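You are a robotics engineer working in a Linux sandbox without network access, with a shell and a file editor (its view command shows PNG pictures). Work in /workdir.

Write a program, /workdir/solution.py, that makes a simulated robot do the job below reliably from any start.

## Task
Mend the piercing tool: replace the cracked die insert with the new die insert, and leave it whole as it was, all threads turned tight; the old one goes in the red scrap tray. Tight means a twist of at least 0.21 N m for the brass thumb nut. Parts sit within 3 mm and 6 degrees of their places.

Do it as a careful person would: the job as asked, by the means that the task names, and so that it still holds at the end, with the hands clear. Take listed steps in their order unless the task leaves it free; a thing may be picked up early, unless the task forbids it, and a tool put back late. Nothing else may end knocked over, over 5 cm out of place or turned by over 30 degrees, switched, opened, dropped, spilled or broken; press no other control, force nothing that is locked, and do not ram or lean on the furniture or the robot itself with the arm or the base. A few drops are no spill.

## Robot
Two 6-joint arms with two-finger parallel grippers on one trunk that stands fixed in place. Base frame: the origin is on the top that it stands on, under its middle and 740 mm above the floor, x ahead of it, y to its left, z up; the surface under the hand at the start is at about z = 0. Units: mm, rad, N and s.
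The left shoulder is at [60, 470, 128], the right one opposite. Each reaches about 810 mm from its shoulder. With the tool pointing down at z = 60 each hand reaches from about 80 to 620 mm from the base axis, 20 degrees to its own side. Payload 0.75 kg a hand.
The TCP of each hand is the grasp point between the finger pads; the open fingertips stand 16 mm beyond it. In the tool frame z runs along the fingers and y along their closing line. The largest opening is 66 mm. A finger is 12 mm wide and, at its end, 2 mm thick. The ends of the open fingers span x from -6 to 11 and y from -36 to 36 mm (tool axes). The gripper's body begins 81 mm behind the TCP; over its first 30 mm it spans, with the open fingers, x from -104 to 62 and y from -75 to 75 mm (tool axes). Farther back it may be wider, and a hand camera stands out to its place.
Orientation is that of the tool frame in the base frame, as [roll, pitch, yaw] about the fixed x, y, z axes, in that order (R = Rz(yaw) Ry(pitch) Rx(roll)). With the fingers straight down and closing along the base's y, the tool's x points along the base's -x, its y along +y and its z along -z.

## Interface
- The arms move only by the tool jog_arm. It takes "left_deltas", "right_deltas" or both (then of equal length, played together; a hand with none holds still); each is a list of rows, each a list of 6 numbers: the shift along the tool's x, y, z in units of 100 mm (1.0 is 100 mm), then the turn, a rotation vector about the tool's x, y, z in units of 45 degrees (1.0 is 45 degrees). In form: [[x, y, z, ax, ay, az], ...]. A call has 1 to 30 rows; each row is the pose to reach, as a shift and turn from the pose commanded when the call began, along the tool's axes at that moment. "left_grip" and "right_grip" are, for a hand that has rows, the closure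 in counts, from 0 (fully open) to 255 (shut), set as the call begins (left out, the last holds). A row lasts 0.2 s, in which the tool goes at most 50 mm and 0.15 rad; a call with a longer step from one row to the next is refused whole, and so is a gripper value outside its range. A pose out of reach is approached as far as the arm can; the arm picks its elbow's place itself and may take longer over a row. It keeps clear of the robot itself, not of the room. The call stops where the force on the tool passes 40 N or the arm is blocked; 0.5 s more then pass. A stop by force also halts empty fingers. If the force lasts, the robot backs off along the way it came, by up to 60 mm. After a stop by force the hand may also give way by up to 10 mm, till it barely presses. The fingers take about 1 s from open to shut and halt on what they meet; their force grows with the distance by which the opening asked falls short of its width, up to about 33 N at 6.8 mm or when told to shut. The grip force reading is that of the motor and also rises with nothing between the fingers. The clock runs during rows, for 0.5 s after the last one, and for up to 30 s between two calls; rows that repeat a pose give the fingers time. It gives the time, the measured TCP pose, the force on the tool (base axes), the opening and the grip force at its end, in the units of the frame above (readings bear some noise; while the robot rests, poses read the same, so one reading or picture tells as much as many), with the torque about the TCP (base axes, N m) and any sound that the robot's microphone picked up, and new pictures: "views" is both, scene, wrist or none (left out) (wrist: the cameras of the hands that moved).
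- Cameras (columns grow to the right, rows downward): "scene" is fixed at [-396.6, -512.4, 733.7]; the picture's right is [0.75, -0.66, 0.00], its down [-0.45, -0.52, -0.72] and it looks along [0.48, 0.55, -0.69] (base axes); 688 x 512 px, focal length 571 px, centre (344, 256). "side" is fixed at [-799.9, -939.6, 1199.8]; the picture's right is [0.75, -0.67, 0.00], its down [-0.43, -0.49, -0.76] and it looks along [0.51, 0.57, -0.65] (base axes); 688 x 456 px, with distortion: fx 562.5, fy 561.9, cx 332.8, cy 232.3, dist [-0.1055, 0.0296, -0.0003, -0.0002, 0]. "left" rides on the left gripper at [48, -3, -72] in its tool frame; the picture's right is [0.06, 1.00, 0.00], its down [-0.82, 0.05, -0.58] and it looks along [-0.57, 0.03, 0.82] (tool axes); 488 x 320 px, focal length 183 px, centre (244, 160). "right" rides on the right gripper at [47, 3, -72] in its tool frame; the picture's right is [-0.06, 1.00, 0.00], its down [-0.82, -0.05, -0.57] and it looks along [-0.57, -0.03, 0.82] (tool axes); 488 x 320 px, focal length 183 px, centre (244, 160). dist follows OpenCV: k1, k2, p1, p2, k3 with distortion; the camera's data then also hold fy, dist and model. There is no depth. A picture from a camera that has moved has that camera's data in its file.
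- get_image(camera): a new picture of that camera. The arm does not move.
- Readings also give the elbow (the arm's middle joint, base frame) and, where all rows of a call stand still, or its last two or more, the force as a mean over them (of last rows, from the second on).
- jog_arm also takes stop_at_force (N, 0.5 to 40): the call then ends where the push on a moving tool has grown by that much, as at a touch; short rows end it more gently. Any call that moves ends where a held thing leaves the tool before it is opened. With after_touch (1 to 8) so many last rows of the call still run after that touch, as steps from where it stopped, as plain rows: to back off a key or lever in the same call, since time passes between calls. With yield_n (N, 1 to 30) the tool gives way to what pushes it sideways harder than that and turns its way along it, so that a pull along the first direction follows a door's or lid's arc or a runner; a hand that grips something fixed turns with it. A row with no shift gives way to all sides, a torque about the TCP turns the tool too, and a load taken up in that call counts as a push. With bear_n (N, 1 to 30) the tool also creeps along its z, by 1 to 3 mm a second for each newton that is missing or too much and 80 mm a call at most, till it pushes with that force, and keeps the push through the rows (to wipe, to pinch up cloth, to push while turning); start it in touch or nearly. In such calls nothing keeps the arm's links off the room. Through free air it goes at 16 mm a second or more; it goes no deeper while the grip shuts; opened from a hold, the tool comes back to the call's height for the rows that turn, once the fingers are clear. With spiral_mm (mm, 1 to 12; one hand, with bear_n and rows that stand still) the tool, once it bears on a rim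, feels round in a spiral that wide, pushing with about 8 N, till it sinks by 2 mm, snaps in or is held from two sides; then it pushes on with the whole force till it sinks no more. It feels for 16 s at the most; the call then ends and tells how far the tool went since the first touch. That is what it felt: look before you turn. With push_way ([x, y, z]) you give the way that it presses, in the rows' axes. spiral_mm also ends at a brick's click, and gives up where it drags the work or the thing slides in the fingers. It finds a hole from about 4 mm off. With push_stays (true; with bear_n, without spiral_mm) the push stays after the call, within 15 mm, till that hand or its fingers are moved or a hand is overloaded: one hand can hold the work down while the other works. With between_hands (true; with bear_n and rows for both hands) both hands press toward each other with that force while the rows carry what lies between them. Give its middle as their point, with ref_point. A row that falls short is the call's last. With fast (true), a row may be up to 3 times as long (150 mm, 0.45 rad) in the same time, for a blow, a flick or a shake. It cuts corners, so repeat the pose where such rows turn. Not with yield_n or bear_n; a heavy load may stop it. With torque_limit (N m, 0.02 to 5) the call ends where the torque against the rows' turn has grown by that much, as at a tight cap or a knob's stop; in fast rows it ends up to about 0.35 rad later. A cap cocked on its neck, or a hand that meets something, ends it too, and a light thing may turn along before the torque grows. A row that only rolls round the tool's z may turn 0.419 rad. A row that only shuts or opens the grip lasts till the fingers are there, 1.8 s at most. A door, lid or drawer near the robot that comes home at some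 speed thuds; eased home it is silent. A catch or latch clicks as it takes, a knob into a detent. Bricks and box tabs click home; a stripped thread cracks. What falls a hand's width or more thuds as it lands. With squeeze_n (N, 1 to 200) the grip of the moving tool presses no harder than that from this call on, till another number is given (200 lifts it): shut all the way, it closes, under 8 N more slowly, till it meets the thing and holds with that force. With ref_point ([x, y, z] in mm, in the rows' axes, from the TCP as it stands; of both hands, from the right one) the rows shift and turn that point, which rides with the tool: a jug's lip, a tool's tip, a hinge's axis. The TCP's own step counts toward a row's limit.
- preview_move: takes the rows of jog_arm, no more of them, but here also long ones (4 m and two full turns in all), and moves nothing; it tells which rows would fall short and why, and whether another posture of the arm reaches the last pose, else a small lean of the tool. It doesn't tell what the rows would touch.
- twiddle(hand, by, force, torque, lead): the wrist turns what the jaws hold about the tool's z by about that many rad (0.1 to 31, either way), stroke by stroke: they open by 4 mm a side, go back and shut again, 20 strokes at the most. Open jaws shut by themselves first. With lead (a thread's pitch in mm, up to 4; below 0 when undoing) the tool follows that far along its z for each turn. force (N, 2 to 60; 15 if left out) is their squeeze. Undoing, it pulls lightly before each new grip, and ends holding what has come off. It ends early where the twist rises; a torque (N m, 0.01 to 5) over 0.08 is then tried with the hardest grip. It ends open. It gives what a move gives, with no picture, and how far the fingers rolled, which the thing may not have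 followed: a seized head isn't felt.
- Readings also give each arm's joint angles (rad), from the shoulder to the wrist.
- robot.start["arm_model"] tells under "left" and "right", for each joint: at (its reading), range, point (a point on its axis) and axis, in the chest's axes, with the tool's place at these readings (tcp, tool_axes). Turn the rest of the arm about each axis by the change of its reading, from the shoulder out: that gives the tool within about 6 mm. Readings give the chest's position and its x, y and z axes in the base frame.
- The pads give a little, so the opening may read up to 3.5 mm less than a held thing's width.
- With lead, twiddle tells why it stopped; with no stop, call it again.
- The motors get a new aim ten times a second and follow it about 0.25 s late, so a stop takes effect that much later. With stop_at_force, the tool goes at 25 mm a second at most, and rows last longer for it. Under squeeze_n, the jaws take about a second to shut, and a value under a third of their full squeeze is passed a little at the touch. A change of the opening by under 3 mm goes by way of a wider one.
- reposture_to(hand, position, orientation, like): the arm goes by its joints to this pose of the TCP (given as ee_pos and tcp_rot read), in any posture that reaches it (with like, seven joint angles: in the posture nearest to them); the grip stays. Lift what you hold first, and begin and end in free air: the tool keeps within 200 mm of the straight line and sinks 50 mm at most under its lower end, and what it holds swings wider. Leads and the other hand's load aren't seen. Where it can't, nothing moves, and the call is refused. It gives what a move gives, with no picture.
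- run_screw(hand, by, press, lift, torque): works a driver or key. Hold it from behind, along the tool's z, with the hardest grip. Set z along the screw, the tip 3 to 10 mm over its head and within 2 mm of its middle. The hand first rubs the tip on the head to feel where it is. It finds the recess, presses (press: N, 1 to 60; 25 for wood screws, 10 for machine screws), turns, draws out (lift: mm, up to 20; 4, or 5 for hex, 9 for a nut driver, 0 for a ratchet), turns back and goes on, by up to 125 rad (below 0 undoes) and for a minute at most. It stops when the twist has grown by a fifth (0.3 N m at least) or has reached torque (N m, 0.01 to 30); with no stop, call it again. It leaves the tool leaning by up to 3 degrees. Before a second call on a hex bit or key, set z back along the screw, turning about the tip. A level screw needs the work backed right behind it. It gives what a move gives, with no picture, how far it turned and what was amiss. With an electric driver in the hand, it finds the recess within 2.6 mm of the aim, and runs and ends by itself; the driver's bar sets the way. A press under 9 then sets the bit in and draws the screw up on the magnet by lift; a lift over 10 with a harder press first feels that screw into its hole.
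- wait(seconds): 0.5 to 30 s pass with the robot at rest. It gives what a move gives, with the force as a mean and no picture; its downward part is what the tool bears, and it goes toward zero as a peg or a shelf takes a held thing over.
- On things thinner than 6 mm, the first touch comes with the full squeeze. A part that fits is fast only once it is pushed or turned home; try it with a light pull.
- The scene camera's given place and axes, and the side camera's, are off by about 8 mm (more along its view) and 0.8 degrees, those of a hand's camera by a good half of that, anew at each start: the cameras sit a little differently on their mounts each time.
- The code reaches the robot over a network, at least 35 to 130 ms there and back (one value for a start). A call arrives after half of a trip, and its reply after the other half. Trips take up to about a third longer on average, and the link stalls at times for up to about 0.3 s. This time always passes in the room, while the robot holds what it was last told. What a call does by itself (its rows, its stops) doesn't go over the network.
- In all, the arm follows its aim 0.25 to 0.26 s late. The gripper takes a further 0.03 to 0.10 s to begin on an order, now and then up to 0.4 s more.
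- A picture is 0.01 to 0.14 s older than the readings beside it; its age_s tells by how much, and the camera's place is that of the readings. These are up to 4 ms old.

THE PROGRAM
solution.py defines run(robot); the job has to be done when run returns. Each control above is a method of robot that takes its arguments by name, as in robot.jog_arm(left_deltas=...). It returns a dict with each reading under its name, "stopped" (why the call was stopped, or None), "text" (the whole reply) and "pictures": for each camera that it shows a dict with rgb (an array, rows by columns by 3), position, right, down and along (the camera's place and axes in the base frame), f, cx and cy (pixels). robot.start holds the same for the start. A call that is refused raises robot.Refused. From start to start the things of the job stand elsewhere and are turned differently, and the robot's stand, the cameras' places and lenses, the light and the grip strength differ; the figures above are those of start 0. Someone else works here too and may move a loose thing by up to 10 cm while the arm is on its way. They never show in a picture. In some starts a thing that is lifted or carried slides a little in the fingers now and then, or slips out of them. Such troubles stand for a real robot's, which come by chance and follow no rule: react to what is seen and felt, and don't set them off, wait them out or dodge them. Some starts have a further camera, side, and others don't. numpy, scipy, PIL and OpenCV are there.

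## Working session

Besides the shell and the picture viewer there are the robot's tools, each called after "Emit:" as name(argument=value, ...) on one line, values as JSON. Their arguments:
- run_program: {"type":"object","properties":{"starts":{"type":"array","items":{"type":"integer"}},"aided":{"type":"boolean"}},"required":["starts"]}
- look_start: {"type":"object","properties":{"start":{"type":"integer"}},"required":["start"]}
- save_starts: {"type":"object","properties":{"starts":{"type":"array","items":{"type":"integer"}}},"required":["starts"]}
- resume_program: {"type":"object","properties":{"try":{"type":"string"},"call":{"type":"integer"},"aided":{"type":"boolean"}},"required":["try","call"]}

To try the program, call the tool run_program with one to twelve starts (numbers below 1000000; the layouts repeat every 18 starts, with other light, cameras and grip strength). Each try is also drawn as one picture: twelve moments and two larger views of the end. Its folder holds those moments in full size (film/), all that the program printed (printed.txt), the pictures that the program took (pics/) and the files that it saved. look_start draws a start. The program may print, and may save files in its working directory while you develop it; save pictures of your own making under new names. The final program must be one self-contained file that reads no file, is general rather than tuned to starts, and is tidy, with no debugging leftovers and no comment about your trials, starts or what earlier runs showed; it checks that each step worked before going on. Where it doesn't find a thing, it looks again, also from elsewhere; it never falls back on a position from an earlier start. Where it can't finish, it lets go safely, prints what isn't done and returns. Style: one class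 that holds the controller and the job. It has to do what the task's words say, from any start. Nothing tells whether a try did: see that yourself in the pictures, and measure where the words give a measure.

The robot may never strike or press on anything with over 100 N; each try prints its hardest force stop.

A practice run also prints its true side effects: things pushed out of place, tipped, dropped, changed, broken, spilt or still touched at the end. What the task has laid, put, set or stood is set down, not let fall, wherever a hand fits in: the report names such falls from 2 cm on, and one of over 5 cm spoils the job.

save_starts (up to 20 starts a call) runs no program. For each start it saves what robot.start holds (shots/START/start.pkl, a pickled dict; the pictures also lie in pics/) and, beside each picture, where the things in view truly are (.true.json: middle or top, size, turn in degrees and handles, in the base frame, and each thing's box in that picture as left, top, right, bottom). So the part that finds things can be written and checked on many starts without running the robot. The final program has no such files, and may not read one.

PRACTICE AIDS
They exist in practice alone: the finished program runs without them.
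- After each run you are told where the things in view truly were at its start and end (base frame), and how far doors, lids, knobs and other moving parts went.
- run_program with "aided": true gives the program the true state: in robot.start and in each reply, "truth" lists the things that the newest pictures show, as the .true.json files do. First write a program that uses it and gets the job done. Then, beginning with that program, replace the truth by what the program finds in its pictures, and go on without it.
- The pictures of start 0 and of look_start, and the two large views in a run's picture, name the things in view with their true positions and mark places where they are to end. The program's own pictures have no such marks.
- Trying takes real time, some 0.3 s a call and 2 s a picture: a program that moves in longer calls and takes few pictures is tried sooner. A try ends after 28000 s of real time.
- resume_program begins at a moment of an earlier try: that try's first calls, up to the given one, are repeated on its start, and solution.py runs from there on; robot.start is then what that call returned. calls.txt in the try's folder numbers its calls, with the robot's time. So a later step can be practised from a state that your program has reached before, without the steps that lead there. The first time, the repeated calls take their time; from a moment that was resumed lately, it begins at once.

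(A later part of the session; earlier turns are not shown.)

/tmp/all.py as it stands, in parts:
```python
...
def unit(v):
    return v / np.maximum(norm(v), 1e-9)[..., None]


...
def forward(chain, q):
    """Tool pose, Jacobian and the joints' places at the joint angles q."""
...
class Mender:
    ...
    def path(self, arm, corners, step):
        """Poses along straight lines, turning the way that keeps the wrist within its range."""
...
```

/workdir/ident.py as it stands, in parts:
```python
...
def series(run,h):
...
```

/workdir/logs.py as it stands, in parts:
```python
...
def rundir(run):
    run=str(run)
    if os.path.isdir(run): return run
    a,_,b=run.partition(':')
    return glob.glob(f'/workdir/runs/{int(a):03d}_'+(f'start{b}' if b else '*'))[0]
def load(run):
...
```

```bash
cd /workdir; cat src/i_see.py
```

```text
    # ------------------------------------------------------------ seeing

    def mask_robot(self, view, arms):
        shapes = MAST + [placed(shape, flat(*arm.shoulder[:2])) for shape in ARM_FOOT for arm in self.arms]
        for shape in shapes:
            cover(view, apply(inv(view.T), shape.edges[::4, :3]))
        for arm in arms:
            body = posture(arm.chain, self.tcp(arm)[None], hand_balls(arm.opening))
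            for centre, radius in zip(apply(inv(view.T), body.centres[0]), body.radii):
                cover(view, centre + radius * ROUND)

    def fixed_view(self, picture):
        """A picture of a fixed camera, whose aim is corrected on the robot's mast."""
        view = make_view(picture)
        found = register(view, join(*MAST), inv(view.T), np.eye(4), CAMERA_SPREAD, reach=25)
        if found.score > 0.65 and found.support > 60:
            view.T = inv(found.T)
        self.mask_robot(view, self.arms)
        view.field = ((200, 0), 500)
        return view

    def fixed_views(self):
        for name in self.cameras:
            yield self.fixed_view(self.robot.get_image(camera=name)["pictures"][name])

    def hand_view(self, arm, picture):
        """A picture of a hand's camera; the first ones tell from the open fingers how it sits on the hand."""
        view = make_view(picture)
        if len(arm.mounts) < 5 and arm.opening > 60:
            found = fit(view, finger_shape(arm.opening), inv(arm.nominal), np.eye(4), MOUNT_SPREAD,
                        reaches=(24, 16, 10, 6, 4, 2, 1.5))
            if found.score > 0.75:
                arm.mounts.append(six(inv(found.T @ arm.nominal)))
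                arm.mount = arm.nominal @ pose(*np.median(arm.mounts, 0).reshape(2, 3))
        view.T = self.tcp(arm) @ arm.mount
        view.field = (view.T[:2, 3] + 0.5 * view.T[2, 3] * view.T[:2, 2], 1.3 * view.T[2, 3])
        mask_fingers(view, arm.mount, arm.opening)
        self.mask_robot(view, [other for other in self.arms if other is not arm])
        return view

    def blockers(self, view, thing):
        return [(other.shape, inv(view.T) @ self.place_of(other)) for other in self.others(thing) if other.sure]

    def look(self, arm):
        """Take a picture with a hand's camera; where it shows the tool, it tells the hand's true pose."""
        view = self.hand_view(arm, self.robot.get_image(camera=arm.name)["pictures"][arm.name])
        view.located = False
        if self.tool.T is not None:
            hand, H = self.tcp(arm), self.error_map(arm, arm.q)
            spread = 2.5 * np.sqrt(np.diag(H @ arm.doubt @ H.T)) + 2 * DRIFT_SPREAD
            found = register(view, self.tool.shape, inv(view.T) @ self.tool.T, inv(view.T) @ pose(hand[:3, 3]),
                             spread, self.blockers(view, self.tool), 20 if arm.located else 45)
            view.found = found
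            if found.score > 0.6 and found.support > 90:
                noise = np.linalg.inv(min(found.support / 300, 1) ** 2 * 0.3 * found.info + np.diag(0.01 / spread ** 2))
                gain = arm.doubt @ H.T @ np.linalg.inv(H @ arm.doubt @ H.T + noise + np.diag(DRIFT_SPREAD ** 2) / 10)
                view.miss = difference(self.tool.T @ inv(arm.mount @ found.T), hand)
                arm.errors = arm.errors + gain @ view.miss
                arm.doubt = arm.doubt - gain @ H @ arm.doubt
                view.T = self.tcp(arm) @ arm.mount
                view.located = arm.located = True
        return view

    def measure(self, view, thing):
        """Correct a thing's place from a near picture. Returns whether it shows the thing about there."""
        blockers, T = self.blockers(view, thing), inv(view.T) @ thing.T
        spread = (10, 10, 3, 0.004, 0.004, min(0.15, thing.symmetry / 8))
        found = fit(view, thing.shape, T, T, spread, blockers, reaches=(8, 5, 3, 2, 1.5))
        if found.score < 0.75:
            for begin in slide_search(view, thing.shape, T, 30, (-0.1, 0, 0.1), blockers):
                other = fit(view, thing.shape, T, T, spread, blockers, begin, (6, 4, 3, 2, 1.5))
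                found = max(found, other, key=lambda one: one.score)
        view.measured = found
        if found.score < 0.6 or found.support < 25:
            return False
        thing.T = upright(view.T @ found.T)
        return True

    def inspect(self, arm):
        """Look how the load sits in the fingers."""
        view, part = self.look(arm), arm.load
        spread = (3, 0.7, 60 * part.swing, 0.004, part.swing, 0.01)
        found = fit(view, part.shape, inv(arm.mount) @ part.in_hand, inv(arm.mount) @ pose((0, 0, 10)), spread,
                    reaches=(8, 5, 3, 2, 1.5))
        view.held = found
        if found.score > 0.5:
            part.in_hand = arm.mount @ found.T
        return view

    def spot_leaflet(self, view, weight=1.0):
        found = search_leaflet(view)
        if found.merit * weight > self.leaflet.merit:
            self.leaflet.merit, self.leaflet.T = found.merit * weight, found.T

    def sightings(self, view, thing):
        """The places in a view where the thing seems to lie and no other is known to."""
        for found in search(view, thing, *view.field, self.blockers(view, thing)):
            T = inv(view.T) @ upright(raised(found.T, -found.T[2, 3]))
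            T = view.T @ fit(view, thing.shape, T, T, (20, 20, 0.1, 0.001, 0.001, 0.1), begin=inv(view.T) @ found.T).T
            middle = apply(T, [(0, 0, thing.height / 2)])
            taken = any(hidden(other.shape.solids, apply(inv(other.T), T[:3, 3]), apply(inv(other.T), middle), 5)[0]
                        for other in self.others(thing))
            if found.merit > 0.5 and found.support > 10 and not taken:
                yield Record(merit=found.merit, T=upright(T))

    def free_arms(self):
        return [arm for arm in self.arms if arm.load] or self.arms

    def visit(self, thing, arms):
        """Look at a thing from near by, from two sides if need be. Returns whether it is there."""
        seen_from = None
        for _ in range(2):
            offers = []
            for arm in arms:
                poses = np.array([hand_at(thing.T[0, 3] + x, thing.T[1, 3] + y, thing.height + z, yaw * DEG)
                                  for x in range(-80, 81, 40) for y in range(-80, 81, 40) for z in (50, 85)
                                  for yaw in range(0, 360, 45)])
                sight = unit(np.array([apply(inv(T @ arm.mount), thing.T[:3, 3]) for T in poses]))
                merit = self.comfort(arm, poses, self.present_balls(arm) + (0, 0, 0, 10))
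                merit += (merit > 0) * (0.05 * poses[:, 2, 3] - 40 * norm(sight - (0, -0.26, 0.966)))
                if seen_from is not None:
                    merit += (merit > 0) * 10 * norm(poses[:, :3, 0] - seen_from[:3, 0])
                offers.append((merit.max(), poses[merit.argmax()], arm))
            merit, seen_from, arm = max(offers, key=lambda offer: offer[0])
            if merit < 0:
                return False
            if thing is not self.tool or not thing.sure:
                self.use(arm)
            self.travel(arm, seen_from)
            view = self.look(arm)
            if view.located if thing is self.tool else self.measure(view, thing):
                return True
        return False

    def roam(self, near=None):
        """Pictures from all over the table, those near a given place first."""
        stops = [(arm, flat(*arm.shoulder[:2], 0, -np.sign(arm.shoulder[1]) * bearing * DEG) @ hand_at(reach, 0, 0, np.pi))
                 for arm in self.free_arms() for bearing in (25, 55, 85, 110) for reach in (270, 430)]
        if near is not None:
            stops.sort(key=lambda stop: norm((stop[1] - near)[:2, 3]))
        for arm, T in stops:
            poses = [raised(T, z) @ flat(0, 0, 0, turn) for z in (190, 140, 315) for turn in (0, -1.2, 1.2)]
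            balls = self.present_balls(arm)
            body = self.room(arm, poses, balls)
            clear = (body.gap > 0.8 * MARGIN) & (body.behind == 0) & (body.spare > 4)
            if clear.any():
                self.use(arm)
                self.travel(arm, poses[clear.argmax()])
                yield self.look(arm)

    def locate(self, thing, views=None):
        """Find a thing: first in the fixed cameras' pictures, then from the hands; make sure of it from near by."""
        last, tried, thing.T = thing.T, [], None
        for group in itertools.chain([views or list(self.fixed_views())], ([view] for view in self.roam(last))):
            found = [one for view in group for one in self.sightings(view, thing)]
            for one in sorted(found, key=lambda one: -one.merit)[:4]:
                if all(norm((one.T - T)[:2, 3]) > 10 for T in tried):
                    tried.append(one.T)
                    thing.T = one.T
                    thing.sure = self.visit(thing, self.free_arms())
                    if thing.sure:
                        return
                    thing.T = None
        raise RuntimeError("the %s is nowhere to be seen" % thing.name)

    def survey(self):
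        pictures = self.robot.start["pictures"]
        views = [self.fixed_view(pictures[name]) for name in self.cameras]
        for view in views:
            self.spot_leaflet(view, 1.02)
        for arm in self.arms:
            self.spot_leaflet(self.hand_view(arm, pictures[arm.name]), 0.93)
        for arm in self.arms:
            self.rest(arm)
        for view in self.fixed_views():
            views.append(view)
            self.spot_leaflet(view, 1.02)
        self.leaflet.wanted = False
        for thing in (self.tool, self.tray, self.holder, self.new):
            self.locate(thing, views)
        for part in self.parts:
            part.sure = True
```

```bash
cd /workdir; cat src/j_job.py; cat mk.sh full.py rec.py devx.py
```

```text
    # ------------------------------------------------------------ handling parts

    def places(self, part, host):
        """Where a part may be put on a host (None for the table), the better places first, and its lead there."""
        if host is self.tool:
            seat = raised(part.seat, THREAD * (part.shape is NUT))
            return [host.T @ seat @ flat(0, 0, 0, turn * DEG) for turn in part.fits], part.lead
        if host is self.holder:
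            return [host.T @ flat(0, 0, 5, turn * DEG) for turn in range(0, 360, 30)], part.lead
        if host is self.tray:
            return [host.T @ flat(x, 0, 4, turn * DEG) for x in (0, -20, 20) for turn in range(0, 360, 45)], 0
        spots = [(x, y) for x in range(-150, 151, 25) for y in range(-135, 136, 15) if abs(x) > 110 or abs(y) > 70]
        spots.sort(key=lambda spot: norm(spot - part.seat[:2, 3]))
        turns = range(0, 360, 90)
        return [self.tool.T @ flat(x, y, 0, turn * DEG) for x, y in spots for turn in turns], 0

    def best_place(self, arm, part, in_hand, host, hand_over=False):
        places, lead = self.places(part, host)
        poses = [T @ inv(in_hand) for T in places]
        balls = self.balls(part.width + 14, part, in_hand)
        merit = self.comfort(arm, poses, balls, (part, host), (0, max(lead + 10, 25) if lead else 40))
        for other in self.arms:
            if hand_over and other is not arm:
                turned = [T @ flat(0, 0, 0, np.pi) for T in poses]
                merit = np.minimum(merit, np.maximum(*[self.comfort(other, one, balls, (part,), (0, 40))
                                                       for one in (poses, turned)]))
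        if host is None:
            merit -= 0.08 * (merit > 0) * norm(np.array(places)[:, :2, 3] - apply(self.tool.T, part.seat[:3, 3])[:2])
        return Record(merit=merit.max(), T=places[merit.argmax()], lead=lead)

    def best_grasp(self, part, host):
        """The arm and grasp that suit both where the part is and where it is to go, or else where it is."""
        grasps = [hand_at(0, 0, part.grip, turn * DEG) for turn in part.grasps]
        offers = []
        for arm in self.arms:
            merits = self.comfort(arm, [self.place_of(part) @ grasp for grasp in grasps], self.balls(part.width + 14),
                                  (part, part.host), (0, 25))
            for grasp, merit in zip(grasps, merits):
                there = self.best_place(arm, part, inv(grasp), host).merit if host else merit
                if merit > 0:
                    offers.append(Record(merit=min(merit, there) + 0.2 * (merit + there) - 2 * arm.resting,
                                         arm=arm, grasp=grasp, direct=there > 0))
        if not offers:
            raise RuntimeError("no hand can get at the %s" % part.name)
        return max(offers, key=lambda offer: offer.merit)

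    def above(self, arm, T, height):
        """The pose that high over T, or as high as the arm reaches."""
        poses = np.array([raised(T, h) for h in np.linspace(height, 0, 12)])
        return poses[np.argmax(posture(arm.chain, poses, GRIPPER).spare > 4)]

    def pick(self, arm, part, grasp):
        self.use(arm)
        for height in (45, 22):
            before = self.place_of(part)
            if height == 45:
                self.travel(arm, self.above(arm, before @ grasp, height))
            else:
                self.move(arm, raised(before @ grasp, height), opening=part.width + 14)
            view = self.look(arm)
            if not part.seated:
                part.sure = self.measure(view, part)
                if not part.sure or norm((part.T - before)[:2, 3]) > 15:
                    raise InterruptedError("the %s isn't where it was" % part.name)
        part.T = self.place_of(part)
        goal = part.T @ grasp
        self.move(arm, raised(goal, 4), step=6)
        self.settle(arm, goal, 0.9)
        self.grip(arm, 0)
        if abs(arm.opening + 1 - part.width) > 3.5:
            part.sure = False
            raise InterruptedError("the fingers missed the %s" % part.name)
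        part.in_hand = inv(grasp)
        part.in_hand[[0, 2], 3] = (inv(self.tcp(arm)) @ part.T)[[0, 2], 3]
        self.set_seated(part, False)
        self.take_load(arm, part)
        self.lift(arm, part.lead if part.host in (self.tool, self.holder) else 0)

    def lift(self, arm, lead):
        part, start = arm.load, self.tcp(arm)
        for height in np.arange(8, lead + 10, 9) if lead else ():
            if self.push(arm, raised(start, height), 4) > 5.5:
                self.move(arm, start, step=3)
                self.let_go(arm)
                part.sure = False
                raise InterruptedError("the %s sticks" % part.name)
        part.host = None
        self.move(arm, self.above(arm, start, lead + 22 if lead else 42))
        self.inspect(arm)

    def let_go(self, arm):
        part = arm.load
        self.take_load(arm, None)
        self.relax(arm)
        self.grip(arm, part.width + 14)
        self.move(arm, self.above(arm, self.tcp(arm), 42))

    def put(self, arm, host, hand_over=False):
        part = arm.load
        for _ in range(3):
            place = self.best_place(arm, part, part.in_hand, host, hand_over)
            if place.merit < 0:
                raise InterruptedError("there is no room to put the %s" % part.name)
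            self.travel(arm, self.above(arm, place.T @ inv(part.in_hand), place.lead + 22 if place.lead else 42))
            view = self.inspect(arm)
            if host in (None, self.tool):
                break
            before = host.T
            if not self.measure(view, host):
                self.locate(host)
            elif norm((host.T - before)[:2, 3]) < 6:
                place.T = host.T @ inv(before) @ place.T
                break
        else:
            raise InterruptedError("the %s keeps moving" % host.name)
        if place.lead:
            self.mate(arm, host, inv(host.T) @ place.T)
        else:
            self.set_down(arm, place.T)
        part.host = host
        self.let_go(arm)
        part.T = upright(part.T)
        part.sure = self.measure(self.look(arm), part)

    def set_down(self, arm, place):
        goal = place @ inv(arm.load.in_hand)
        self.move(arm, raised(goal, 8))
        for depth in (1, 4.5, 8, 11.5):
            self.move(arm, raised(goal, -depth), step=2.5, touching=True)
            if (self.tcp(arm) - goal)[2, 3] + depth > 1.8:
                return

    def mate(self, arm, host, seat):
        """Line the load up over its pins by sight, and lower it in steps, lightly, till it sits."""
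        part = arm.load
        pins = np.outer(part.pins, (1, 0, 0))

        def hand(height, offset):
            return host.T @ seat @ pose(offset + height * UP) @ inv(part.in_hand)

        def misses():
            return apply(inv(host.T @ seat) @ self.place_of(part), pins) - pins

        for offset in np.r_[np.zeros((2, 3)), 1.2 * ROUND[::4]]:
            for gap in (13, 7):
                self.move(arm, hand(part.lead + gap, offset), step=4)
                view = self.inspect(arm)
                if host is not self.tool:
                    self.measure(view, host)
            for gap in (4.5, 3.5, 2.8, 2.2, 1.8):
                self.move(arm, hand(part.lead + gap, offset), step=2)
                if norm((misses() - offset)[:, :2]).max() < 0.55:
                    break
            start = raised(self.tcp(arm), -misses()[:, 2].mean())
            outward = unit((start[:3, 3] - arm.shoulder) * (1, 1, 0))
            start = shifted(start, outward * (outward @ (hand(0, offset) - start)[:3, 3]))
            for height in (*np.arange(part.lead - 4, 0, -5), -3):
                self.push(arm, raised(start, height), 1.8 - min(height, 0))
                if height == part.lead - 4 and len(pins) > 1:
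                    self.inspect(arm)
                if misses()[:, 2].max() > max(height, 0) + 2.3:
                    break
            else:
                return
            self.move(arm, raised(self.tcp(arm), part.lead + 4 - misses()[:, 2].min()), step=3, touching=True)
        raise InterruptedError("the %s doesn't go into its place" % part.name)

    def recover(self):
        """After a mishap: put down what a hand still holds, or else open it and draw it back."""
        for arm in self.arms:
            if not arm.resting:
                if not arm.load:
                    self.grip(arm, min(arm.opening + 14, WIDE_OPEN))
                hand = self.tcp(arm)
                self.move(arm, self.above(arm, hand, np.clip(125 - hand[2, 3], 5, 42)))
                if arm.load:
                    self.put(arm, None)

    def bring(self, part, host):
        """Take a part to a host, or to the table, trying again where a step fails."""
        for _ in range(8):
            try:
                if not part.sure:
                    self.locate(part)
                offer = self.best_grasp(part, host)
                self.pick(offer.arm, part, offer.grasp)
                self.put(offer.arm, host if offer.direct else None, not offer.direct)
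                if part.sure and part.host is host:
                    return
            except (InterruptedError, self.robot.Refused) as trouble:
                print("Trying again: %s." % trouble)
                self.recover()
        raise RuntimeError("the %s didn't get to its place" % part.name)

    def mount(self, part):
        self.bring(part, self.tool)
        if part.shape is NUT:
            self.screw(part, 1)
        self.set_seated(part, True)

    # ------------------------------------------------------------ turning the nuts

    def best_strokes(self, nut):
        """The arm and the range of its wrist's turns that best reach round a nut."""
        turns, offers = np.arange(-150, 151, 15) * DEG, []
        for arm in self.arms:
            merit = self.comfort(arm, [self.at_nut(arm, nut, 0, turn) for turn in turns], self.balls(nut.width + 14),
                                 (nut, self.tool), (0, 25))
            offers += [(merit[first:last + 1].min() + 0.5 * (last - first), arm, turns[first], turns[last])
                       for first in range(len(turns)) for last in range(first + 3, min(first + 18, len(turns)))
                       if merit[first:last + 1].min() > 0]
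        if not offers:
            raise RuntimeError("no hand can turn the %s" % nut.name)
        return max(offers, key=lambda offer: offer[0])[1:]

    def at_nut(self, arm, nut, height, turn):
        x, y, z = apply(self.tool.T, nut.seat[:3, 3])
        return hand_at(x, y, z + height + nut.grip, np.arctan2(arm.shoulder[1] - y, arm.shoulder[0] - x) + turn)

    def nut_height(self, arm, nut, expected):
        """How far a nut stands above its seat, as the open hand's camera sees it."""
        nut.T = self.tool.T @ raised(nut.seat, expected)
        view = self.look(arm)
        T = inv(view.T) @ nut.T
        found = fit(view, NUT, T, T, (0.2, 0.2, 3, 0.002, 0.002, 0.002), self.blockers(view, nut))
        view.measured = found
        return expected + found.change[2] * (found.score > 0.6)

    def screw(self, nut, way):
        """Turn a nut, stroke by stroke, down till it is tight (way 1) or up till it is free (way -1)."""
        arm, low, high = self.best_strokes(nut)
        first = high if way > 0 else low
        self.use(arm)
        height, turned = THREAD * (way > 0), 0.0
        self.travel(arm, self.above(arm, self.at_nut(arm, nut, height, first), 42))
        self.look(arm)
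        self.set_seated(nut, False)
        self.move(arm, self.at_nut(arm, nut, height + 5, first), step=6, opening=nut.width + 14)
        while turned < 2.5 * THREAD:
            height = self.nut_height(arm, nut, height)
            if way < 0 and turned > THREAD + 0.3 and height > THREAD - 0.8:
                nut.T = self.tool.T @ raised(nut.seat, THREAD)
                break
            self.settle(arm, self.at_nut(arm, nut, height, first), 0.9)
            self.grip(arm, 0)
            if way > 0 and height > THREAD - 0.8:
                self.move(arm, raised(self.tcp(arm), -1.5), touching=True)
            step = 0.07 if way > 0 and height < 1.6 else 0.35
            angle = min(high - low, 29 * step)
            snug = self.roll(arm, way * angle, way * angle * PITCH / (2 * np.pi), step,
                             torque_limit=0.18 if way > 0 else 1.5)["stopped"]
            done = way > 0 and snug and height < 2 and self.tighten(arm)
            self.relax(arm)
            self.grip(arm, nut.width + 14)
            if done:
                break
            back = self.wrist_turn(arm, self.tcp(arm)) - first
            self.roll(arm, back)
            height = np.clip(height + back * PITCH / (2 * np.pi), 0, THREAD)
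            turned += angle * PITCH / (2 * np.pi)
        else:
            raise RuntimeError("the %s doesn't turn %s" % (nut.name, "tight" if way > 0 else "free"))
        self.move(arm, self.above(arm, self.tcp(arm), 42))

    def tighten(self, arm):
        """Turn on in small steps till the twist is well above what counts as tight."""
        for _ in range(16):
            self.roll(arm, 0.025)
            if arm.twist > TIGHT:
                return True
        return False

    # ------------------------------------------------------------ the job

    def steps(self):
        yield "find the tool, the tray, the holder and the new insert", self.survey
        yield "take the punch out", lambda: self.bring(self.punch, self.holder)
        for nut in self.nuts:
            yield "undo the " + nut.name, lambda nut=nut: self.screw(nut, -1)
            yield "take off the " + nut.name, lambda nut=nut: self.bring(nut, None)
        yield "take the stripper plate off", lambda: self.bring(self.plate, None)
        yield "put the cracked insert in the scrap tray", lambda: self.bring(self.old, self.tray)
        for part in (self.new, self.plate, *self.nuts, self.punch):
            yield "fit the " + part.name, lambda part=part: self.mount(part)

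    def work(self):
        steps = list(self.steps())
        try:
            while steps:
                steps[0][1]()
                steps.pop(0)
        except (RuntimeError, InterruptedError, self.robot.Refused) as trouble:
            print("Stopped, because %s. Not done: %s." % (trouble, "; ".join(name for name, _ in steps)))
            self.recover()
        for arm in self.arms:
            self.rest(arm)


cd /workdir; cat src/*.py rec.py devx.py $1 > solution.py; python3 -m py_compile solution.py
def run(robot):
    X(Rec(robot)).work()
import pickle as _pk, atexit as _ae
class Rec:
    """development wrapper: logs every call and reply (pictures without pixels)"""
    def __init__(s,robot):
        s._r=robot; s.start=robot.start; s.Refused=robot.Refused; s._f=open('log.pkl','wb'); s.count=0; s._put('start',{},robot.start)
    def _put(s,name,kw,r):
        r=dict(r); r['pictures']={c:{k:v for k,v in p.items() if k!='rgb'} for c,p in r.get('pictures',{}).items()}
        _pk.dump((s.count,name,kw,r),s._f); s._f.flush()
    def __getattr__(s,name):
        def call(**kw):
            s.count+=1
            r=getattr(s._r,name)(**kw); s._put(name,kw,r); s.last=r; return r
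        return call
import time as _time, traceback as _tb
np.set_printoptions(precision=1, suppress=True, linewidth=220)
K6=np.array([1,1,1,57.3,57.3,57.3])
_log=open('dev.txt','w')
def say(*a): print(*a,file=_log,flush=True)
def P4(T): return '(%.1f %.1f %.1f | %.1f)'%(*T[:3,3],yaw_of(T)/DEG)
TN={'punch':'piercing punch','first thumb nut':'brass thumb nut','second thumb nut':'brass thumb nut','scrap tray':'red scrap tray'}
class X(Mender):
    vf=open('views.pkl','wb')
    def loc(s,T): return inv(s.tool.T)@T if s.tool.T is not None else T
    def note(s,r):
        super().note(r)
        ex=[l for l in r['text'].split('\n') if not l.startswith(('left_','right_','chest','t:','truth','left joints','right joints','stops so'))]
        if ex: say('   #',s.robot.count,ex)
        return r
    def follow(s,arm,path,*a,**k):
        super().follow(arm,path,*a,**k); say('    ',s.robot.count,'touch' if k.get('touching') else 'move',arm.name[0],len(path),P4(s.loc(path[-1])),'miss',difference(s.loc(s.tcp(arm)),s.loc(path[-1]))*K6,'Fz %.0f'%s.robot.last[arm.name+'_contact_force'][2],'o',arm.opening)
    def roll(s,arm,angle,*a,**k):
        r=super().roll(arm,angle,*a,**k); say('    ',s.robot.count,'roll %.2f'%angle,P4(s.loc(s.tcp(arm))),'twist %.2f'%arm.twist,'o',arm.opening); return r
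    def look(s,arm):
        v=super().look(arm); f=getattr(v,'found',None); s.view=v
        say('    ',s.robot.count,'look',arm.name[0],'%.2f %d'%(f.score,f.support) if f else '',v.miss*K6 if v.located else None)
        _pk.dump(dict(n=s.robot.count,hand=arm.name,T=v.T,located=v.located,mount=arm.mount,opening=arm.opening,tool=s.tool.T,tcp=s.tcp(arm),
            things={t.name:(s.place_of(t) if (t.T is not None or t.seated and s.tool.T is not None) else None,t.seated) for t in s.things},load=arm.load and arm.load.name),s.vf); s.vf.flush(); return v
    def true(s,t):
        c=[x for x in s.robot.last.get('truth',[]) if x['name']==TN.get(t.name,t.name)]
        if not c: return ''
        x=min(c,key=lambda x:norm(np.array(x['centre'])-s.place_of(t)[:3,3])); return 'TRUE %s yaw %s tilt %s'%(x['centre'],x['yaw'],x['tilt'])
    def measure(s,view,t,*a,**k):
        r=super().measure(view,t,*a,**k); f=view.measured; say('       measure',t.name,r,'%.2f %d'%(f.score,f.support),f.change*K6,P4(t.T),s.true(t)); return r
    def inspect(s,arm,*a,**k):
        v=super().inspect(arm,*a,**k); f=v.held; say('       held %.2f %d'%(f.score,f.support),f.change*K6,'at',arm.load.in_hand[:3,3],s.true(arm.load)); return v
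    def nut_height(s,arm,nut,e):
        h=super().nut_height(arm,nut,e); f=s.view.measured; say('       nut %.2f -> %.2f  %.2f %d'%(e,h,f.score,f.support),s.true(nut)); return h
    def spot_leaflet(s,*a):
        super().spot_leaflet(*a); say('   leaflet %.2f'%s.leaflet.merit,s.leaflet.T is not None and P4(s.leaflet.T))
    def sightings(s,view,t,*a,**k):
        r=list(super().sightings(view,t,*a,**k)); say('   sightings',t.name,['%.2f '%o.merit+P4(o.T) for o in r]); return r
def _trace(name):
    def f(s,*a,**k):
        say(s.robot.count,name.upper(),*[x.name if hasattr(x,'name') else P4(s.loc(x)) if name in('travel','set_down') and isinstance(x,np.ndarray) else x if isinstance(x,(int,float,type(None))) else '' for x in a],'cpu %.0f'%_time.process_time())
        try: return getattr(Mender,name)(s,*a,**k)
        except Exception as e:
            if not getattr(e,'told',0): say('!!',s.robot.count,name,repr(e)); e.told=1
            raise
    setattr(X,name,f)
for _n in 'survey locate visit rest travel bring pick put mate set_down let_go screw tighten recover'.split(): _trace(_n)
```

```bash
cd /workdir; cat ident.py logs.py t22.py core.py; ls runs; ls runs/016*
```

```text
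from core import *
from mont import plot
def series(run,h):
    L=load(run); ch=make_chain(L[0][3],h); cmd=readpose(L[0][3],h); q=ch.at.copy(); out=[]
    for n,name,kw,r in L:
        if h+'_ee_pos' not in r: continue
        T=readpose(r,h); qa=np.array(r[h+'_joint angles'])[JOINTS]; q=solve_joints(ch,T,qa); q=solve_joints(ch,T,q)
        path=[]
        if 'out of reach' in r['text'] or name in('twiddle','reposture_to'): cmd=T
        elif name=='jog_arm' and h+'_deltas' in kw:
            qq=out[-1].qc
            for row in np.array(kw[h+'_deltas'])*ROW_UNITS:
                c=cmd@pose(row[:3],row[3:]); qq=solve_joints(ch,c,qq); qq=solve_joints(ch,c,qq); path.append(qq)
            cmd=c
            if r['stopped']: cmd=T
        elif out: continue
        qc=solve_joints(ch,cmd,solve_joints(ch,cmd,q)); J=forward(ch,q)[1]
        tau=J[:3].T@np.array(r[h+'_contact_force'])/1000+J[3:].T@np.array(r[h+'_moment'])
        out.append(Record(n=n,q=q,qa=qa,qc=qc,tau=tau,path=np.array(path),T=T,t=r['t'],text=r['text']))
    return ch,out
if __name__=='__main__':
    import sys
    ch,S=series(sys.argv[1],sys.argv[2]); print(len(S))
    d=np.array([s.qc-s.q for s in S])*1000; tau=np.array([s.tau for s in S]); dq=np.r_[np.zeros((1,6)),np.diff([s.q for s in S],axis=0)]*1000
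    ims=[]
    for j in range(6):
        k=np.polyfit(tau[:,j],d[:,j],1); res=d[:,j]-np.polyval(k,tau[:,j]); print(j,k,res.std(),'q-qa',np.std([s.q[j]-s.qa[j] for s in S])*1000)
        ims.append(plot([d[:,j],np.polyval(k,tau[:,j])],W=1100,H=150,cols=np.sign(dq[:,j])*(abs(dq[:,j])>2),title=f'j{j+1}'))
    mont(ims,1)
import pickle,cv2,glob,os,re,numpy as np
np.set_printoptions(precision=2,suppress=True,linewidth=220)
def rundir(run):
    run=str(run)
    if os.path.isdir(run): return run
    a,_,b=run.partition(':')
    return glob.glob(f'/workdir/runs/{int(a):03d}_'+(f'start{b}' if b else '*'))[0]
def load(run):
    run=rundir(run); L=[]
    with open(run+'/log.pkl','rb') as f:
        while True:
            try: L.append(pickle.load(f))
            except (EOFError,pickle.UnpicklingError): break
    for cam in ('left','right','scene','side'):
        files=sorted(glob.glob(f'{run}/pics/*_{cam}.png'),key=lambda f:[int(x) for x in re.findall(r'\d+',os.path.basename(f))])
        E=[e for e in L if cam in e[3]['pictures']]
        if len(E)!=len(files): print('picture count differs',cam,len(E),len(files)); files=files[len(files)-len(E):] if len(files)>len(E) else [None]*(len(E)-len(files))+files
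        for e,f in zip(E,files): e[3]['pictures'][cam]['file']=f
    return L
def pic(run,entry,cam):
    p=dict(entry[3]['pictures'][cam]); p['rgb']=cv2.imread(p['file'])[:,:,::-1].copy(); return p
from ident import *
import sys
ch,S=series(sys.argv[1],sys.argv[2]); a,b=int(sys.argv[3]),int(sys.argv[4])
np.set_printoptions(precision=1,formatter={'float':lambda x:'%6.1f'%x})
for p,s in zip(S,S[1:]):
    if a<=s.n<=b and len(s.path)>1:
        j=[0,1,2,4]
        print(s.n,'%2d'%len(s.path),'r%3.0f'%norm((s.T[:3,3]-ch.points[1])[:2]),'dq',((s.q-p.q)*1000)[j],'pre',((s.path[-2]-s.q)*1000)[j],'post',((s.qc-s.q)*1000)[j],'dt %.1f'%(s.t-p.t-.2*len(s.path)))
import glob
_src=''.join(open(_f).read() for _f in sorted(glob.glob('/workdir/src/*.py'))); open('/tmp/all.py','w').write(_src); exec(compile(_src,'/tmp/all.py','exec'))
from logs import *
from mont import mont
def canvas(view,k=2,gam=0.7):
    im=(255*(np.clip(view.image,0,255)/255)**gam).astype('u1')[:,:,::-1]
    return cv2.resize(im,None,fx=k,fy=k,interpolation=cv2.INTER_CUBIC)
def dots(im,uv,k=2,col=(0,255,0)):
    for u,v in np.round((np.asarray(uv)+0.5)*k-0.5).astype(int):
        if 0<=u<im.shape[1] and 0<=v<im.shape[0]: im[v,u]=col
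def readpose(r,h):
    T=pose(r[h+'_ee_pos']); T[:3,:3]=Rotation.from_euler('xyz',r[h+'_tcp_rot']).as_matrix(); return T
def nominal(h):
    s=1 if h=='right' else -1
    cam=pose([47.4,2.8*s,-71.7]); r=np.array([-.06*s,.998,0]); a=np.array([-.574,-.0345*s,.818])
    cam[:3,:3]=Rotation.from_matrix(np.c_[r,np.cross(a,r),a]).as_matrix(); return cam
def calib(views,h):
    M=[]
    for v in views:
        f=fit(v,finger_shape(66),inv(nominal(h)),np.eye(4),[3,3,6,.005,.005,.005],reaches=(24,16,10,6,4,2,1.5)); M.append(six(inv(nominal(h))@inv(f.T)))
    m=np.median(M,0); return nominal(h)@pose(m[:3],m[3:]),np.array(M)
def fitdims(build,P,items,keys,its=3,fitf=False):
    """items: Records with view,T,blockers; refines dims P (dict) and the poses"""
    for it in range(its):
        H=np.zeros((len(keys)+1,)*2); g=np.zeros(len(keys)+1); sh=build(P); res=[]
        alts=[build({**P,k:P[k]+1e-4}) for k in keys]
        for o in items:
            f=fit(o.view,sh,o.T,o.T,[30,30,30,.3,.3,.3],o.blockers,reaches=(3,2,1.5)); o.T=f.T; o.score=f.score
            seen=outline(o.view,sh,o.T,o.blockers); dist,idx=cKDTree(sh.edges[:,:3]).query(seen.points); ok=dist<1e-6
            reach=3 if it<its-2 else 1.5
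            off,st=find_edges(o.view,seen,reach); w=ok*seen.weight*np.clip((st-2.5)/12,0,1)/(1+(off/(0.35*reach))**2)
            d=lambda pts,T=o.T:((project(o.view,apply(T,pts))-seen.uv)*seen.normal).sum(1)/1e-4*ok
            A=np.array([d(a.edges[idx,:3]) if len(a.edges)==len(sh.edges) else 0*off for a in alts]+[((seen.uv-o.view.centre)*seen.normal).sum(1)/o.view.f*fitf]).T
            B=np.array([d(seen.points,o.T@pose(e[:3],e[3:])) for e in 1e-4*np.eye(6)]).T
            Q=np.linalg.solve(B.T@(w[:,None]*B)+1e-6*np.eye(6),B.T@(w[:,None]*np.c_[A,off])); R=np.c_[A,off]-B@Q
            H+=R[:,:-1].T@(w[:,None]*R[:,:-1]); g+=R[:,:-1].T@(w*R[:,-1]); res.append(np.median(abs(off[w>.3])))
        H+=np.eye(len(H))*.05; step=np.linalg.solve(H,g)
        for k,s in zip(keys,step): P[k]+=s
        for o in items: o.view.f+=step[-1]
    sd=.4*np.sqrt(np.diag(np.linalg.inv(H)))
    print(' '.join(f'{k}={P[k]:.2f}({s:.2f})' for k,s in zip(keys,sd)),'f',round(items[0].view.f,2),'res',np.median(res).round(3),'scores',np.percentile([o.score for o in items],[0,10,50,100]))
    return P
def views(run,only=None):
    """hand views of a run made with devx: list of (view, call number, truth)"""
    L={e[0]:e for e in load(run)}; out=[]
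    with open(rundir(run)+'/views.pkl','rb') as f:
        while True:
            try: d=pickle.load(f)
            except EOFError: break
            if only is not None and d['n'] not in only: continue
            v=make_view(pic(run,L[d['n']],d['hand'])); mask_fingers(v,d['mount'],d['opening']); v.__dict__.update(d); v.truth=L[v.n][3].get('truth'); out.append(v)
    return out
def crop(v,P,half,k=6,shape=None,T=None):
    u=project(v,np.asarray(P,float)); im=canvas(v,k)
    if shape is not None: dots(im,outline(v,shape,T).uv,k); dots(im,outline(v,shape,T).uv+1/k,k)
    im=np.pad(im,((half*k,)*2,(half*k,)*2,(0,0))); x,y=np.clip(np.round(u),0,v.size-1).astype(int)*k
    return im[y:y+2*half*k,x:x+2*half*k]
def moved(sh,x,z): return placed(sh,flat(x,0,z))
002_start13
004_start2
005_start10
005_start17
005_start4
006_start17
007_start17
007_start2
008_start17
008_start2
009_start17
010_start17
011_start17
012_start17
013_start17
014_start17
015_start17
016_start0
016_start16
016_start17
runs/016_start0:
calls.txt
dev.txt
film
film.png
log.pkl
pics
printed.txt
solution.py
views.pkl

runs/016_start16:
calls.txt
dev.txt
film
film.png
log.pkl
pics
printed.txt
solution.py
views.pkl

runs/016_start17:
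calls.txt
dev.txt
film
film.png
log.pkl
pics
printed.txt
solution.py
views.pkl
```

```bash
cd /workdir; cat dry.py mont.py shotlib.py
```

```text
from shotlib import *
import sys,time
from multiprocessing import Pool
cv2.setNumThreads(1)
class Fake:
    class Refused(Exception): pass
    def __init__(s,n):
        s.start=start(n); s.r=dict(s.start); s.ch={h:make_chain(s.start,h) for h in('left','right')}; s.cmd={h:readpose(s.start,h) for h in s.ch}; s.q={h:s.ch[h].at.copy() for h in s.ch}; s.calls=0; s.rows=0; s.elb={h:0 for h in s.ch}
    def jog_arm(s,**k):
        h='left' if 'left_deltas' in k else 'right'; s.calls+=1; prev=s.cmd[h]; assert len(k[h+'_deltas'])<=30
        for row in np.array(k[h+'_deltas'])*ROW_UNITS:
            c=s.cmd[h]@pose(row[:3],row[3:]); d=six(inv(prev)@c); prev=c; s.rows+=1
            assert norm(d[:3])<50 and (norm(d[3:])<.15 or norm(d[3:5])<1e-6 and abs(d[5])<.419),d
            qc=solve_joints(s.ch[h],c,s.q[h]); assert qc is not None
            assert (qc>s.ch[h].limits[:,0]).all() and (qc<s.ch[h].limits[:,1]).all(),qc
            a=s.m.arms[h=='right']; qc=qc+SHOULDER*(s.m.sag(a,c)-s.sag0[h]); s.q[h]=np.clip(s.q[h],qc-DEAD_BAND,qc+DEAD_BAND); s.elb[h]=max(s.elb[h],abs(forward(s.ch[h],s.q[h])[2][2,1]))
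        s.cmd[h]=c; T=forward(s.ch[h],s.q[h])[0]; r=s.r; r['text']=''
        r[h+'_ee_pos']=T[:3,3]; r[h+'_tcp_rot']=Rotation.from_matrix(T[:3,:3]).as_euler('xyz'); r[h+'_joint angles']=np.insert(s.q[h],2,0); r[h+'_moment']=[0,0,-.5]
        if h+'_grip' in k: r[h+'_opening']=max(66*(1-k[h+'_grip']/255),s.m.cur.width-1)
        r['stopped']='snug' if k.get('torque_limit',9)<1 and s.m.h<.5 else None
        return r
class D(Mender):
    cur=Record(width=0); looks=0
    def look(s,arm): s.looks+=1; arm.located=True; return Record(located=True)
    def measure(s,v,t,*a,**k): return True
    def inspect(s,arm,*a,**k): return s.look(arm)
    def nut_height(s,arm,nut,e): s.looks+=1; s.cur=nut; s.h=e; nut.T=s.tool.T@raised(nut.seat,e); return e
    def pick(s,arm,part,g): s.cur=part; s.o+=' '+arm.name[0].upper()+':'+part.name[:3]; super().pick(arm,part,g)
    def set_down(s,arm,T): s.o+='(%.0f,%.0f)'%tuple((inv(s.tool.T)@T)[:2,3]); s.move(arm,T@inv(arm.load.in_hand))
    def push(s,arm,goal,w):
        if (goal@arm.load.in_hand)[2,3]>s.floor: return super().push(arm,goal,w)
        s.move(arm,raised(goal,3)); return 0
    floor=-9
    def mate(s,arm,host,seat): s.floor=(host.T@seat)[2,3]-1; super().mate(arm,host,seat); s.floor=-9
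    def move(s,arm,*g,**k):
        P=s.path(arm,[s.tcp(arm),*g],10)
        if k.get('step',8)>=12: b=s.room(arm,P,s.present_balls(arm)); s.gap=min(s.gap,b.gap.min())
        b=s.room(arm,P,s.present_balls(arm),[t for t in s.things if t is not s.leaflet]); s.lgap=min(s.lgap,b.gap.min())
        super().move(arm,*g,**k)
    def survey(s):
        t=s.t; s.gap=s.lgap=99; s.o=''
        for k in t: getattr(s,k).T=t[k]; getattr(s,k).sure=True
        for a in s.arms: s.rest(a)
        for k in (s.tool,s.tray,s.holder,s.new): assert s.visit(k,s.arms),k.name
        for p in s.parts: p.sure=True
def job(n):
    r=Fake(n); m=r.m=D(r); r.sag0={a.name:m.sag(a,a.read) for a in m.arms}; m.t=truth(n); t0=time.time()
    if 'leaflet' not in m.t: m.t['leaflet']=flat(-190,5,0,95*DEG) if n%18==1 else flat(-202,42,0,101*DEG)
    m.work(); return '%2d calls %d rows %d looks %d gap %.0f %.0f elb %.0f %.0f %.0fs'%(n,r.calls,r.rows,m.looks,m.gap,m.lgap,*r.elb.values(),time.time()-t0)+m.o
if __name__=='__main__':
    N=[int(a) for a in sys.argv[1:]] or range(18)
    for o in (Pool(2).imap if len(N)>1 else map)(job,N): print(o)
import cv2,sys,numpy as np
def mont(ims,cols=2,k=1.0,out='v/a.png'):
    ims=[cv2.resize(i,None,fx=k,fy=k,interpolation=cv2.INTER_CUBIC if k>1 else cv2.INTER_AREA) if k!=1 else i for i in ims]
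    H=max(i.shape[0] for i in ims);W=max(i.shape[1] for i in ims)
    ims=[np.pad(i,((0,H-i.shape[0]),(0,W-i.shape[1]),(0,0))) for i in ims]
    while len(ims)%cols: ims.append(ims[0]*0)
    cv2.imwrite(out,np.vstack([np.hstack(ims[i:i+cols]) for i in range(0,len(ims),cols)]))
if __name__=='__main__':
    ims=[]
    for f in sys.argv[3:]:
        i=cv2.imread(f); cv2.putText(i,f.split('/')[-1][:-4],(3,12),0,0.4,(0,200,0),1); ims.append(i)
    mont(ims,int(sys.argv[1]),float(sys.argv[2]))
def plot(ys,W=760,H=150,cols=None,title=''):
    """ys: list of series; first sets the scale"""
    im=np.full((H,W,3),255,'u1'); lo,hi=min(np.min(y) for y in ys),max(np.max(y) for y in ys); hi+=1e-9
    Y=lambda y:(H-8-(np.asarray(y)-lo)/(hi-lo)*(H-16)).astype(int)
    cv2.line(im,(0,int(Y(0))),(W,int(Y(0))),(200,200,200))
    for y,c in zip(ys,[(0,0,0),(0,170,0),(200,0,200),(0,140,255)]):
        X=np.linspace(40,W-5,len(y)).astype(int); cv2.polylines(im,[np.c_[X,Y(y)].astype('i4')],False,c,1,cv2.LINE_AA)
    if cols is not None:
        for x,y,c in zip(X,Y(ys[0]),cols): cv2.circle(im,(int(x),int(y)),2,(0,0,255) if c>0 else (255,0,0) if c<0 else (160,160,160),-1)
    cv2.putText(im,f'{hi:.1f} {title}',(0,10),0,.4,(0,0,0)); cv2.putText(im,f'{lo:.1f}',(0,H-3),0,.4,(0,0,0)); im[-1]=0
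    return im
from core import *
import json
NAMES={'tool':'stripper plate','new':'new die insert','tray':'red scrap tray','leaflet':'leaflet'}
def truth(n):
    T={}
    for m in (n%18,n%18+18):
      for c in('scene','side','left','right'):
        for t in json.load(open(f'/workdir/shots/{m}/pics/000_{c}.true.json'))['things']: T[t['name']]=t
    out={k:flat(*T[v]['centre'][:2],0,T[v]['yaw']*DEG) for k,v in NAMES.items() if v in T}
    out['holder']=out['tool']@flat(200,70); return out
def start(n): return pickle.load(open(f'/workdir/shots/{n}/start.pkl','rb'))
```

```bash
cd /workdir; cat > t23.py <<'E'
from ident import *
import sys
W={'punch':1.0,'first thumb nut':.6,'second thumb nut':.6,'stripper plate':4.6,'cracked die insert':2.7,'new die insert':2.7,None:0}
def rows(run,h):
    ch,S=series(run,h); L={e[0]:e for e in load(run)}
    kind={}
    load_=None; cur=None
    for l in open(rundir(run)+'/dev.txt'):
        w=l.split()
        if len(w)>2 and w[1] in('move','touch'): kind[int(w[0])]=(w[1],cur)
        if len(w)>2 and w[1]=='PICK': cur=l.split(w[2],1)[1].split('  cpu')[0].strip()
        if len(w)>2 and w[1] in('LET_GO','SCREW'): cur=None
    out=[]
    for p,s in zip(S,S[1:]):
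        if s.n in kind and kind[s.n][0]=='move' and len(s.path)>3:
            o=L[s.n][3][h+'_opening']; w=W[kind[s.n][1]] if o<37 and L[s.n][3][h+'_finger_force']>15 else 0
            pts=forward(ch,s.q)[2]; u=unit((s.T[:3,3]-ch.points[1])*(1,1,0))
            r=lambda x:u@(x-ch.points[1])
            P=np.r_[[p.qc],s.path[:-1]]
            # last monotone stretch of the command per joint
            run_=np.zeros(6)
            for j in range(6):
                d=np.diff(P[:,j]); d=d[abs(d)>1e-5]
                if len(d):
                    k=len(d)
                    while k>0 and np.sign(d[k-1])==np.sign(d[-1]): k-=1
                    run_[j]=d[k:].sum() if k else d.sum()+np.sign(d[-1])
            out.append(Record(n=s.n,w=w,re=r(pts[2]),rw=r(pts[4]),rt=r(s.T[:3,3]),pre=(s.path[-2]-s.q)*1000,post=(s.qc-s.q)*1000,dq=(s.q-p.q)*1000,run=run_*1000,tau=s.tau,rows=len(s.path),text=s.text))
    return out
if __name__=='__main__':
  for run in sys.argv[1:]:
    for h in('left','right'):
        R=rows(run,h)
        if len(R)<25: continue
        print(run,h,len(R))
        for j in range(6):
            G=[x for x in R if abs(x.dq[j])>6 and np.sign(x.dq[j])==np.sign(x.run[j]) and abs(x.run[j])>80 and 'out of' not in x.text]
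            if len(G)<12: continue
            s=np.array([np.sign(x.dq[j]) for x in G]); w=np.array([x.w for x in G]); rt=np.array([x.rt for x in G]); re=np.array([x.re for x in G])
            arm=(rt-400 if j!=2 else rt-re-280)/100; ld=w*(rt if j!=2 else rt-re)/1000
            A=np.c_[0*s+1,arm,ld,s,s*arm,s*ld]; y=np.array([x.pre[j] for x in G])
            c=np.linalg.solve(A.T@A+1e-3*np.eye(6),A.T@y); print('  j%d n=%d'%(j+1,len(G)),'const,reach,load',c[:3],'band',c[3:],'res %.1f'%(y-A@c).std())
E
python3 t23.py 16:17 16:0 16:16
```

```text
16:17 left 56
  j1 n=13 const,reach,load [30.06 28.82  6.58] band [-28.64 -30.5   -5.97] res 2.1
  j2 n=27 const,reach,load [-2.69 -6.07 -4.55] band [18.9   2.79  1.72] res 2.3
  j3 n=40 const,reach,load [-3.18  1.25 -1.46] band [7.   2.88 0.49] res 3.7
  j4 n=19 const,reach,load [ 5.4   3.93 -1.19] band [-1.97  2.84  2.03] res 3.0
  j5 n=41 const,reach,load [ 2.04 -1.52  0.11] band [ 3.71  0.27 -0.18] res 2.7
  j6 n=20 const,reach,load [-1.81 -2.64 -0.43] band [-3.63  3.62 -0.19] res 2.4
16:17 right 112
  j1 n=24 const,reach,load [-0.85 -2.56 -0.68] band [2.01 1.26 0.68] res 2.0
  j2 n=43 const,reach,load [-10.67  -6.28  -6.48] band [18.69  4.66  4.85] res 2.5
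  j3 n=47 const,reach,load [ 1.75  1.57 -2.97] band [ 5.7  -7.25  0.09] res 4.6
  j4 n=38 const,reach,load [ 4.51  1.   -4.69] band [ 0.06 -1.66 10.62] res 4.7
  j5 n=53 const,reach,load [-2.43 -1.78  0.89] band [ 3.65 -0.53 -0.61] res 2.7
  j6 n=67 const,reach,load [ 16.2   12.94 -39.76] band [  2.85  -3.6  -15.66] res 11.8
16:0 left 37
  j2 n=24 const,reach,load [-1.79 -3.58 -4.03] band [16.86  3.41  1.66] res 3.2
  j3 n=32 const,reach,load [-4.94 -8.63 -6.46] band [ 7.59 -5.75 -5.97] res 3.4
  j5 n=33 const,reach,load [ 2.73 -1.57  0.68] band [ 3.84 -0.35 -1.18] res 3.3
  j6 n=12 const,reach,load [-0.97 -8.44 -3.86] band [ 4.94 -7.21  3.86] res 6.0
16:0 right 66
  j1 n=26 const,reach,load [-1.71 -1.15 -4.41] band [2.31 1.06 4.62] res 3.5
  j2 n=43 const,reach,load [-10.02   1.65  10.08] band [13.86  3.74 25.13] res 3.8
  j3 n=53 const,reach,load [-4.4  10.33 21.12] band [8.23 2.   2.83] res 3.6
  j5 n=38 const,reach,load [ 0.25 -2.43 -8.89] band [3.08 0.51 4.8 ] res 2.2
  j6 n=33 const,reach,load [ -3.45  -1.39 -10.52] band [ 3.43  2.49 -3.82] res 6.6
16:16 left 66
  j1 n=24 const,reach,load [  2.59  -0.88 -10.38] band [-2.35  1.82 10.38] res 5.8
  j2 n=30 const,reach,load [-4.66 -4.93  1.66] band [15.96  2.87  1.98] res 4.0
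  j3 n=47 const,reach,load [-2.38 14.66 13.35] band [ 5.78 -1.47 -6.32] res 7.7
  j4 n=13 const,reach,load [-3.17  2.97  0.  ] band [ 0.25 -0.91  0.  ] res 5.7
  j5 n=43 const,reach,load [ 0.34 -1.91 -9.43] band [ 2.88 -0.14 -3.6 ] res 4.4
  j6 n=19 const,reach,load [ 4.39 -2.33 -0.12] band [ 0.01  1.19 -0.12] res 3.8
16:16 right 44
  j1 n=19 const,reach,load [ 0.63 -1.85  5.14] band [-1.09  1.78  5.14] res 5.1
  j2 n=22 const,reach,load [-5.8  -2.99 -1.01] band [16.8   3.51 -1.01] res 4.0
  j3 n=32 const,reach,load [-8.47 29.93 20.88] band [ 4.3  16.31 22.27] res 4.6
  j4 n=15 const,reach,load [-4.89  5.32 -9.1 ] band [-1.42  1.81 -9.1 ] res 3.6
  j5 n=31 const,reach,load [ 0.64 -1.57 -0.25] band [ 3.02 -0.24  8.63] res 2.9
```

```bash
cd /workdir; grep -n "BRING\|!!" runs/016_start16/dev.txt | head -20; awk '/BRING stripper/{f=1} f{print; if(++n>34) exit}' runs/016_start16/dev.txt | cut -c1-210
```

```text
65:16 BRING punch punch holder cpu 36
165:116 BRING first thumb nut None cpu 39
257:213 BRING second thumb nut None cpu 46
286:232 BRING stripper plate None cpu 47
304:!! 248 pick InterruptedError('the stripper plate sticks')
413:!! 305 locate RuntimeError('the stripper plate is nowhere to be seen')
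232 BRING stripper plate None cpu 47
232 PICK left stripper plate  cpu 47
232 REST right cpu 47
232 TRAVEL left (0.0 0.0 110.0 | 0.0) cpu 47
     233 move l 27 (0.0 0.0 110.0 | 0.0) miss [-0.5  1.   2.3 -0.4  0.2 -0.1] Fz -4 o 66.0
     234 look l 0.93 362 [ 0.1  1.   0.1 -0.5  0.2  0.3]
     235 move l 4 (0.0 0.0 87.0 | 0.0) miss [-0.2 -0.6  2.4 -0.5  0.   0. ] Fz -2 o 50.0
     236 look l 0.89 330 [ 0.2 -0.5 -0.1 -0.1  0.1  0.1]
     237 move l 5 (0.0 0.0 69.0 | 0.0) miss [ 0.9  0.5  0.8  0.  -0.1 -0.2] Fz -4 o 50.0
     238 move l 2 (0.0 0.0 65.0 | -0.0) miss [ 0.8 -0.3 -0.1 -0.1 -0.2 -0.2] Fz -5 o 50.0
     240 touch l 5 (0.8 -0.2 73.0 | -0.2) miss [ 0.2 -0.3  1.3 -0.1 -0.2  0.5] Fz -11 o 35.9
     241 touch l 5 (0.8 -0.2 82.0 | -0.2) miss [ 0.4  0.3 -3.   0.1 -0.2  0.1] Fz -10 o 35.9
     242 touch l 8 (0.8 -0.2 91.0 | -0.2) miss [ 0.1 -0.2  1.2 -0.1 -0.   0.2] Fz -11 o 35.9
     243 touch l 5 (0.8 -0.2 100.0 | -0.2) miss [-1.3 -1.2  4.  -0.3  0.2  0. ] Fz 1 o 35.9
     244 touch l 17 (0.8 -0.2 100.0 | -0.2) miss [ 1.2 -0.4 -6.   0.2 -0.4 -0.2] Fz -10 o 35.9
     245 move l 13 (0.8 -0.2 65.0 | -0.2) miss [ 0.6 -0.3  7.9 -0.4 -0.1  0.1] Fz -1 o 35.9
245 LET_GO left cpu 47
     248 move l 7 (-0.6 -1.8 114.9 | -0.2) miss [-0.6 -1.  -4.5 -0.2  0.2 -0. ] Fz 4 o 49.8
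!! 248 pick InterruptedError('the stripper plate sticks')
248 RECOVER cpu 47
     250 move l 3 (-1.1 -2.8 125.0 | -0.2) miss [-0.3  0.2 -0.2  0.1  0.   0. ] Fz 6 o 63.8
250 LOCATE stripper plate cpu 47
   sightings stripper plate []
   sightings stripper plate []
252 REST right cpu 52
252 TRAVEL left (106.3 63.8 190.0 | 35.9) cpu 52
     253 move l 8 (106.3 63.8 190.0 | 35.9) miss [ 3.4  0.3 -3.5  0.2 -0.2  0.1] Fz -7 o 63.8
     254 look l 0.64 259 [-2.2  0.9  0.2 -0.  -0.5  0. ]
   sightings stripper plate []
254 REST left cpu 54
254 TRAVEL left (394.9 11.8 190.0 | 78.9) cpu 54
     255 move l 13 (394.9 11.8 190.0 | 78.9) miss [-2.7 -2.4 -2.5  0.6  1.2 -0.3] Fz 4 o 63.8
255 TRAVEL right (-129.2 60.1 190.0 | 145.9) cpu 54
     256 move r 13 (-129.2 60.1 190.0 | 145.9) miss [-0.4  1.1 -1.6 -0.7  0.6 -0. ] Fz -3 o 66.0
     257 look r 0.69 260 [-3.  -1.7  0.9  0.2 -0.3  0.2]
```

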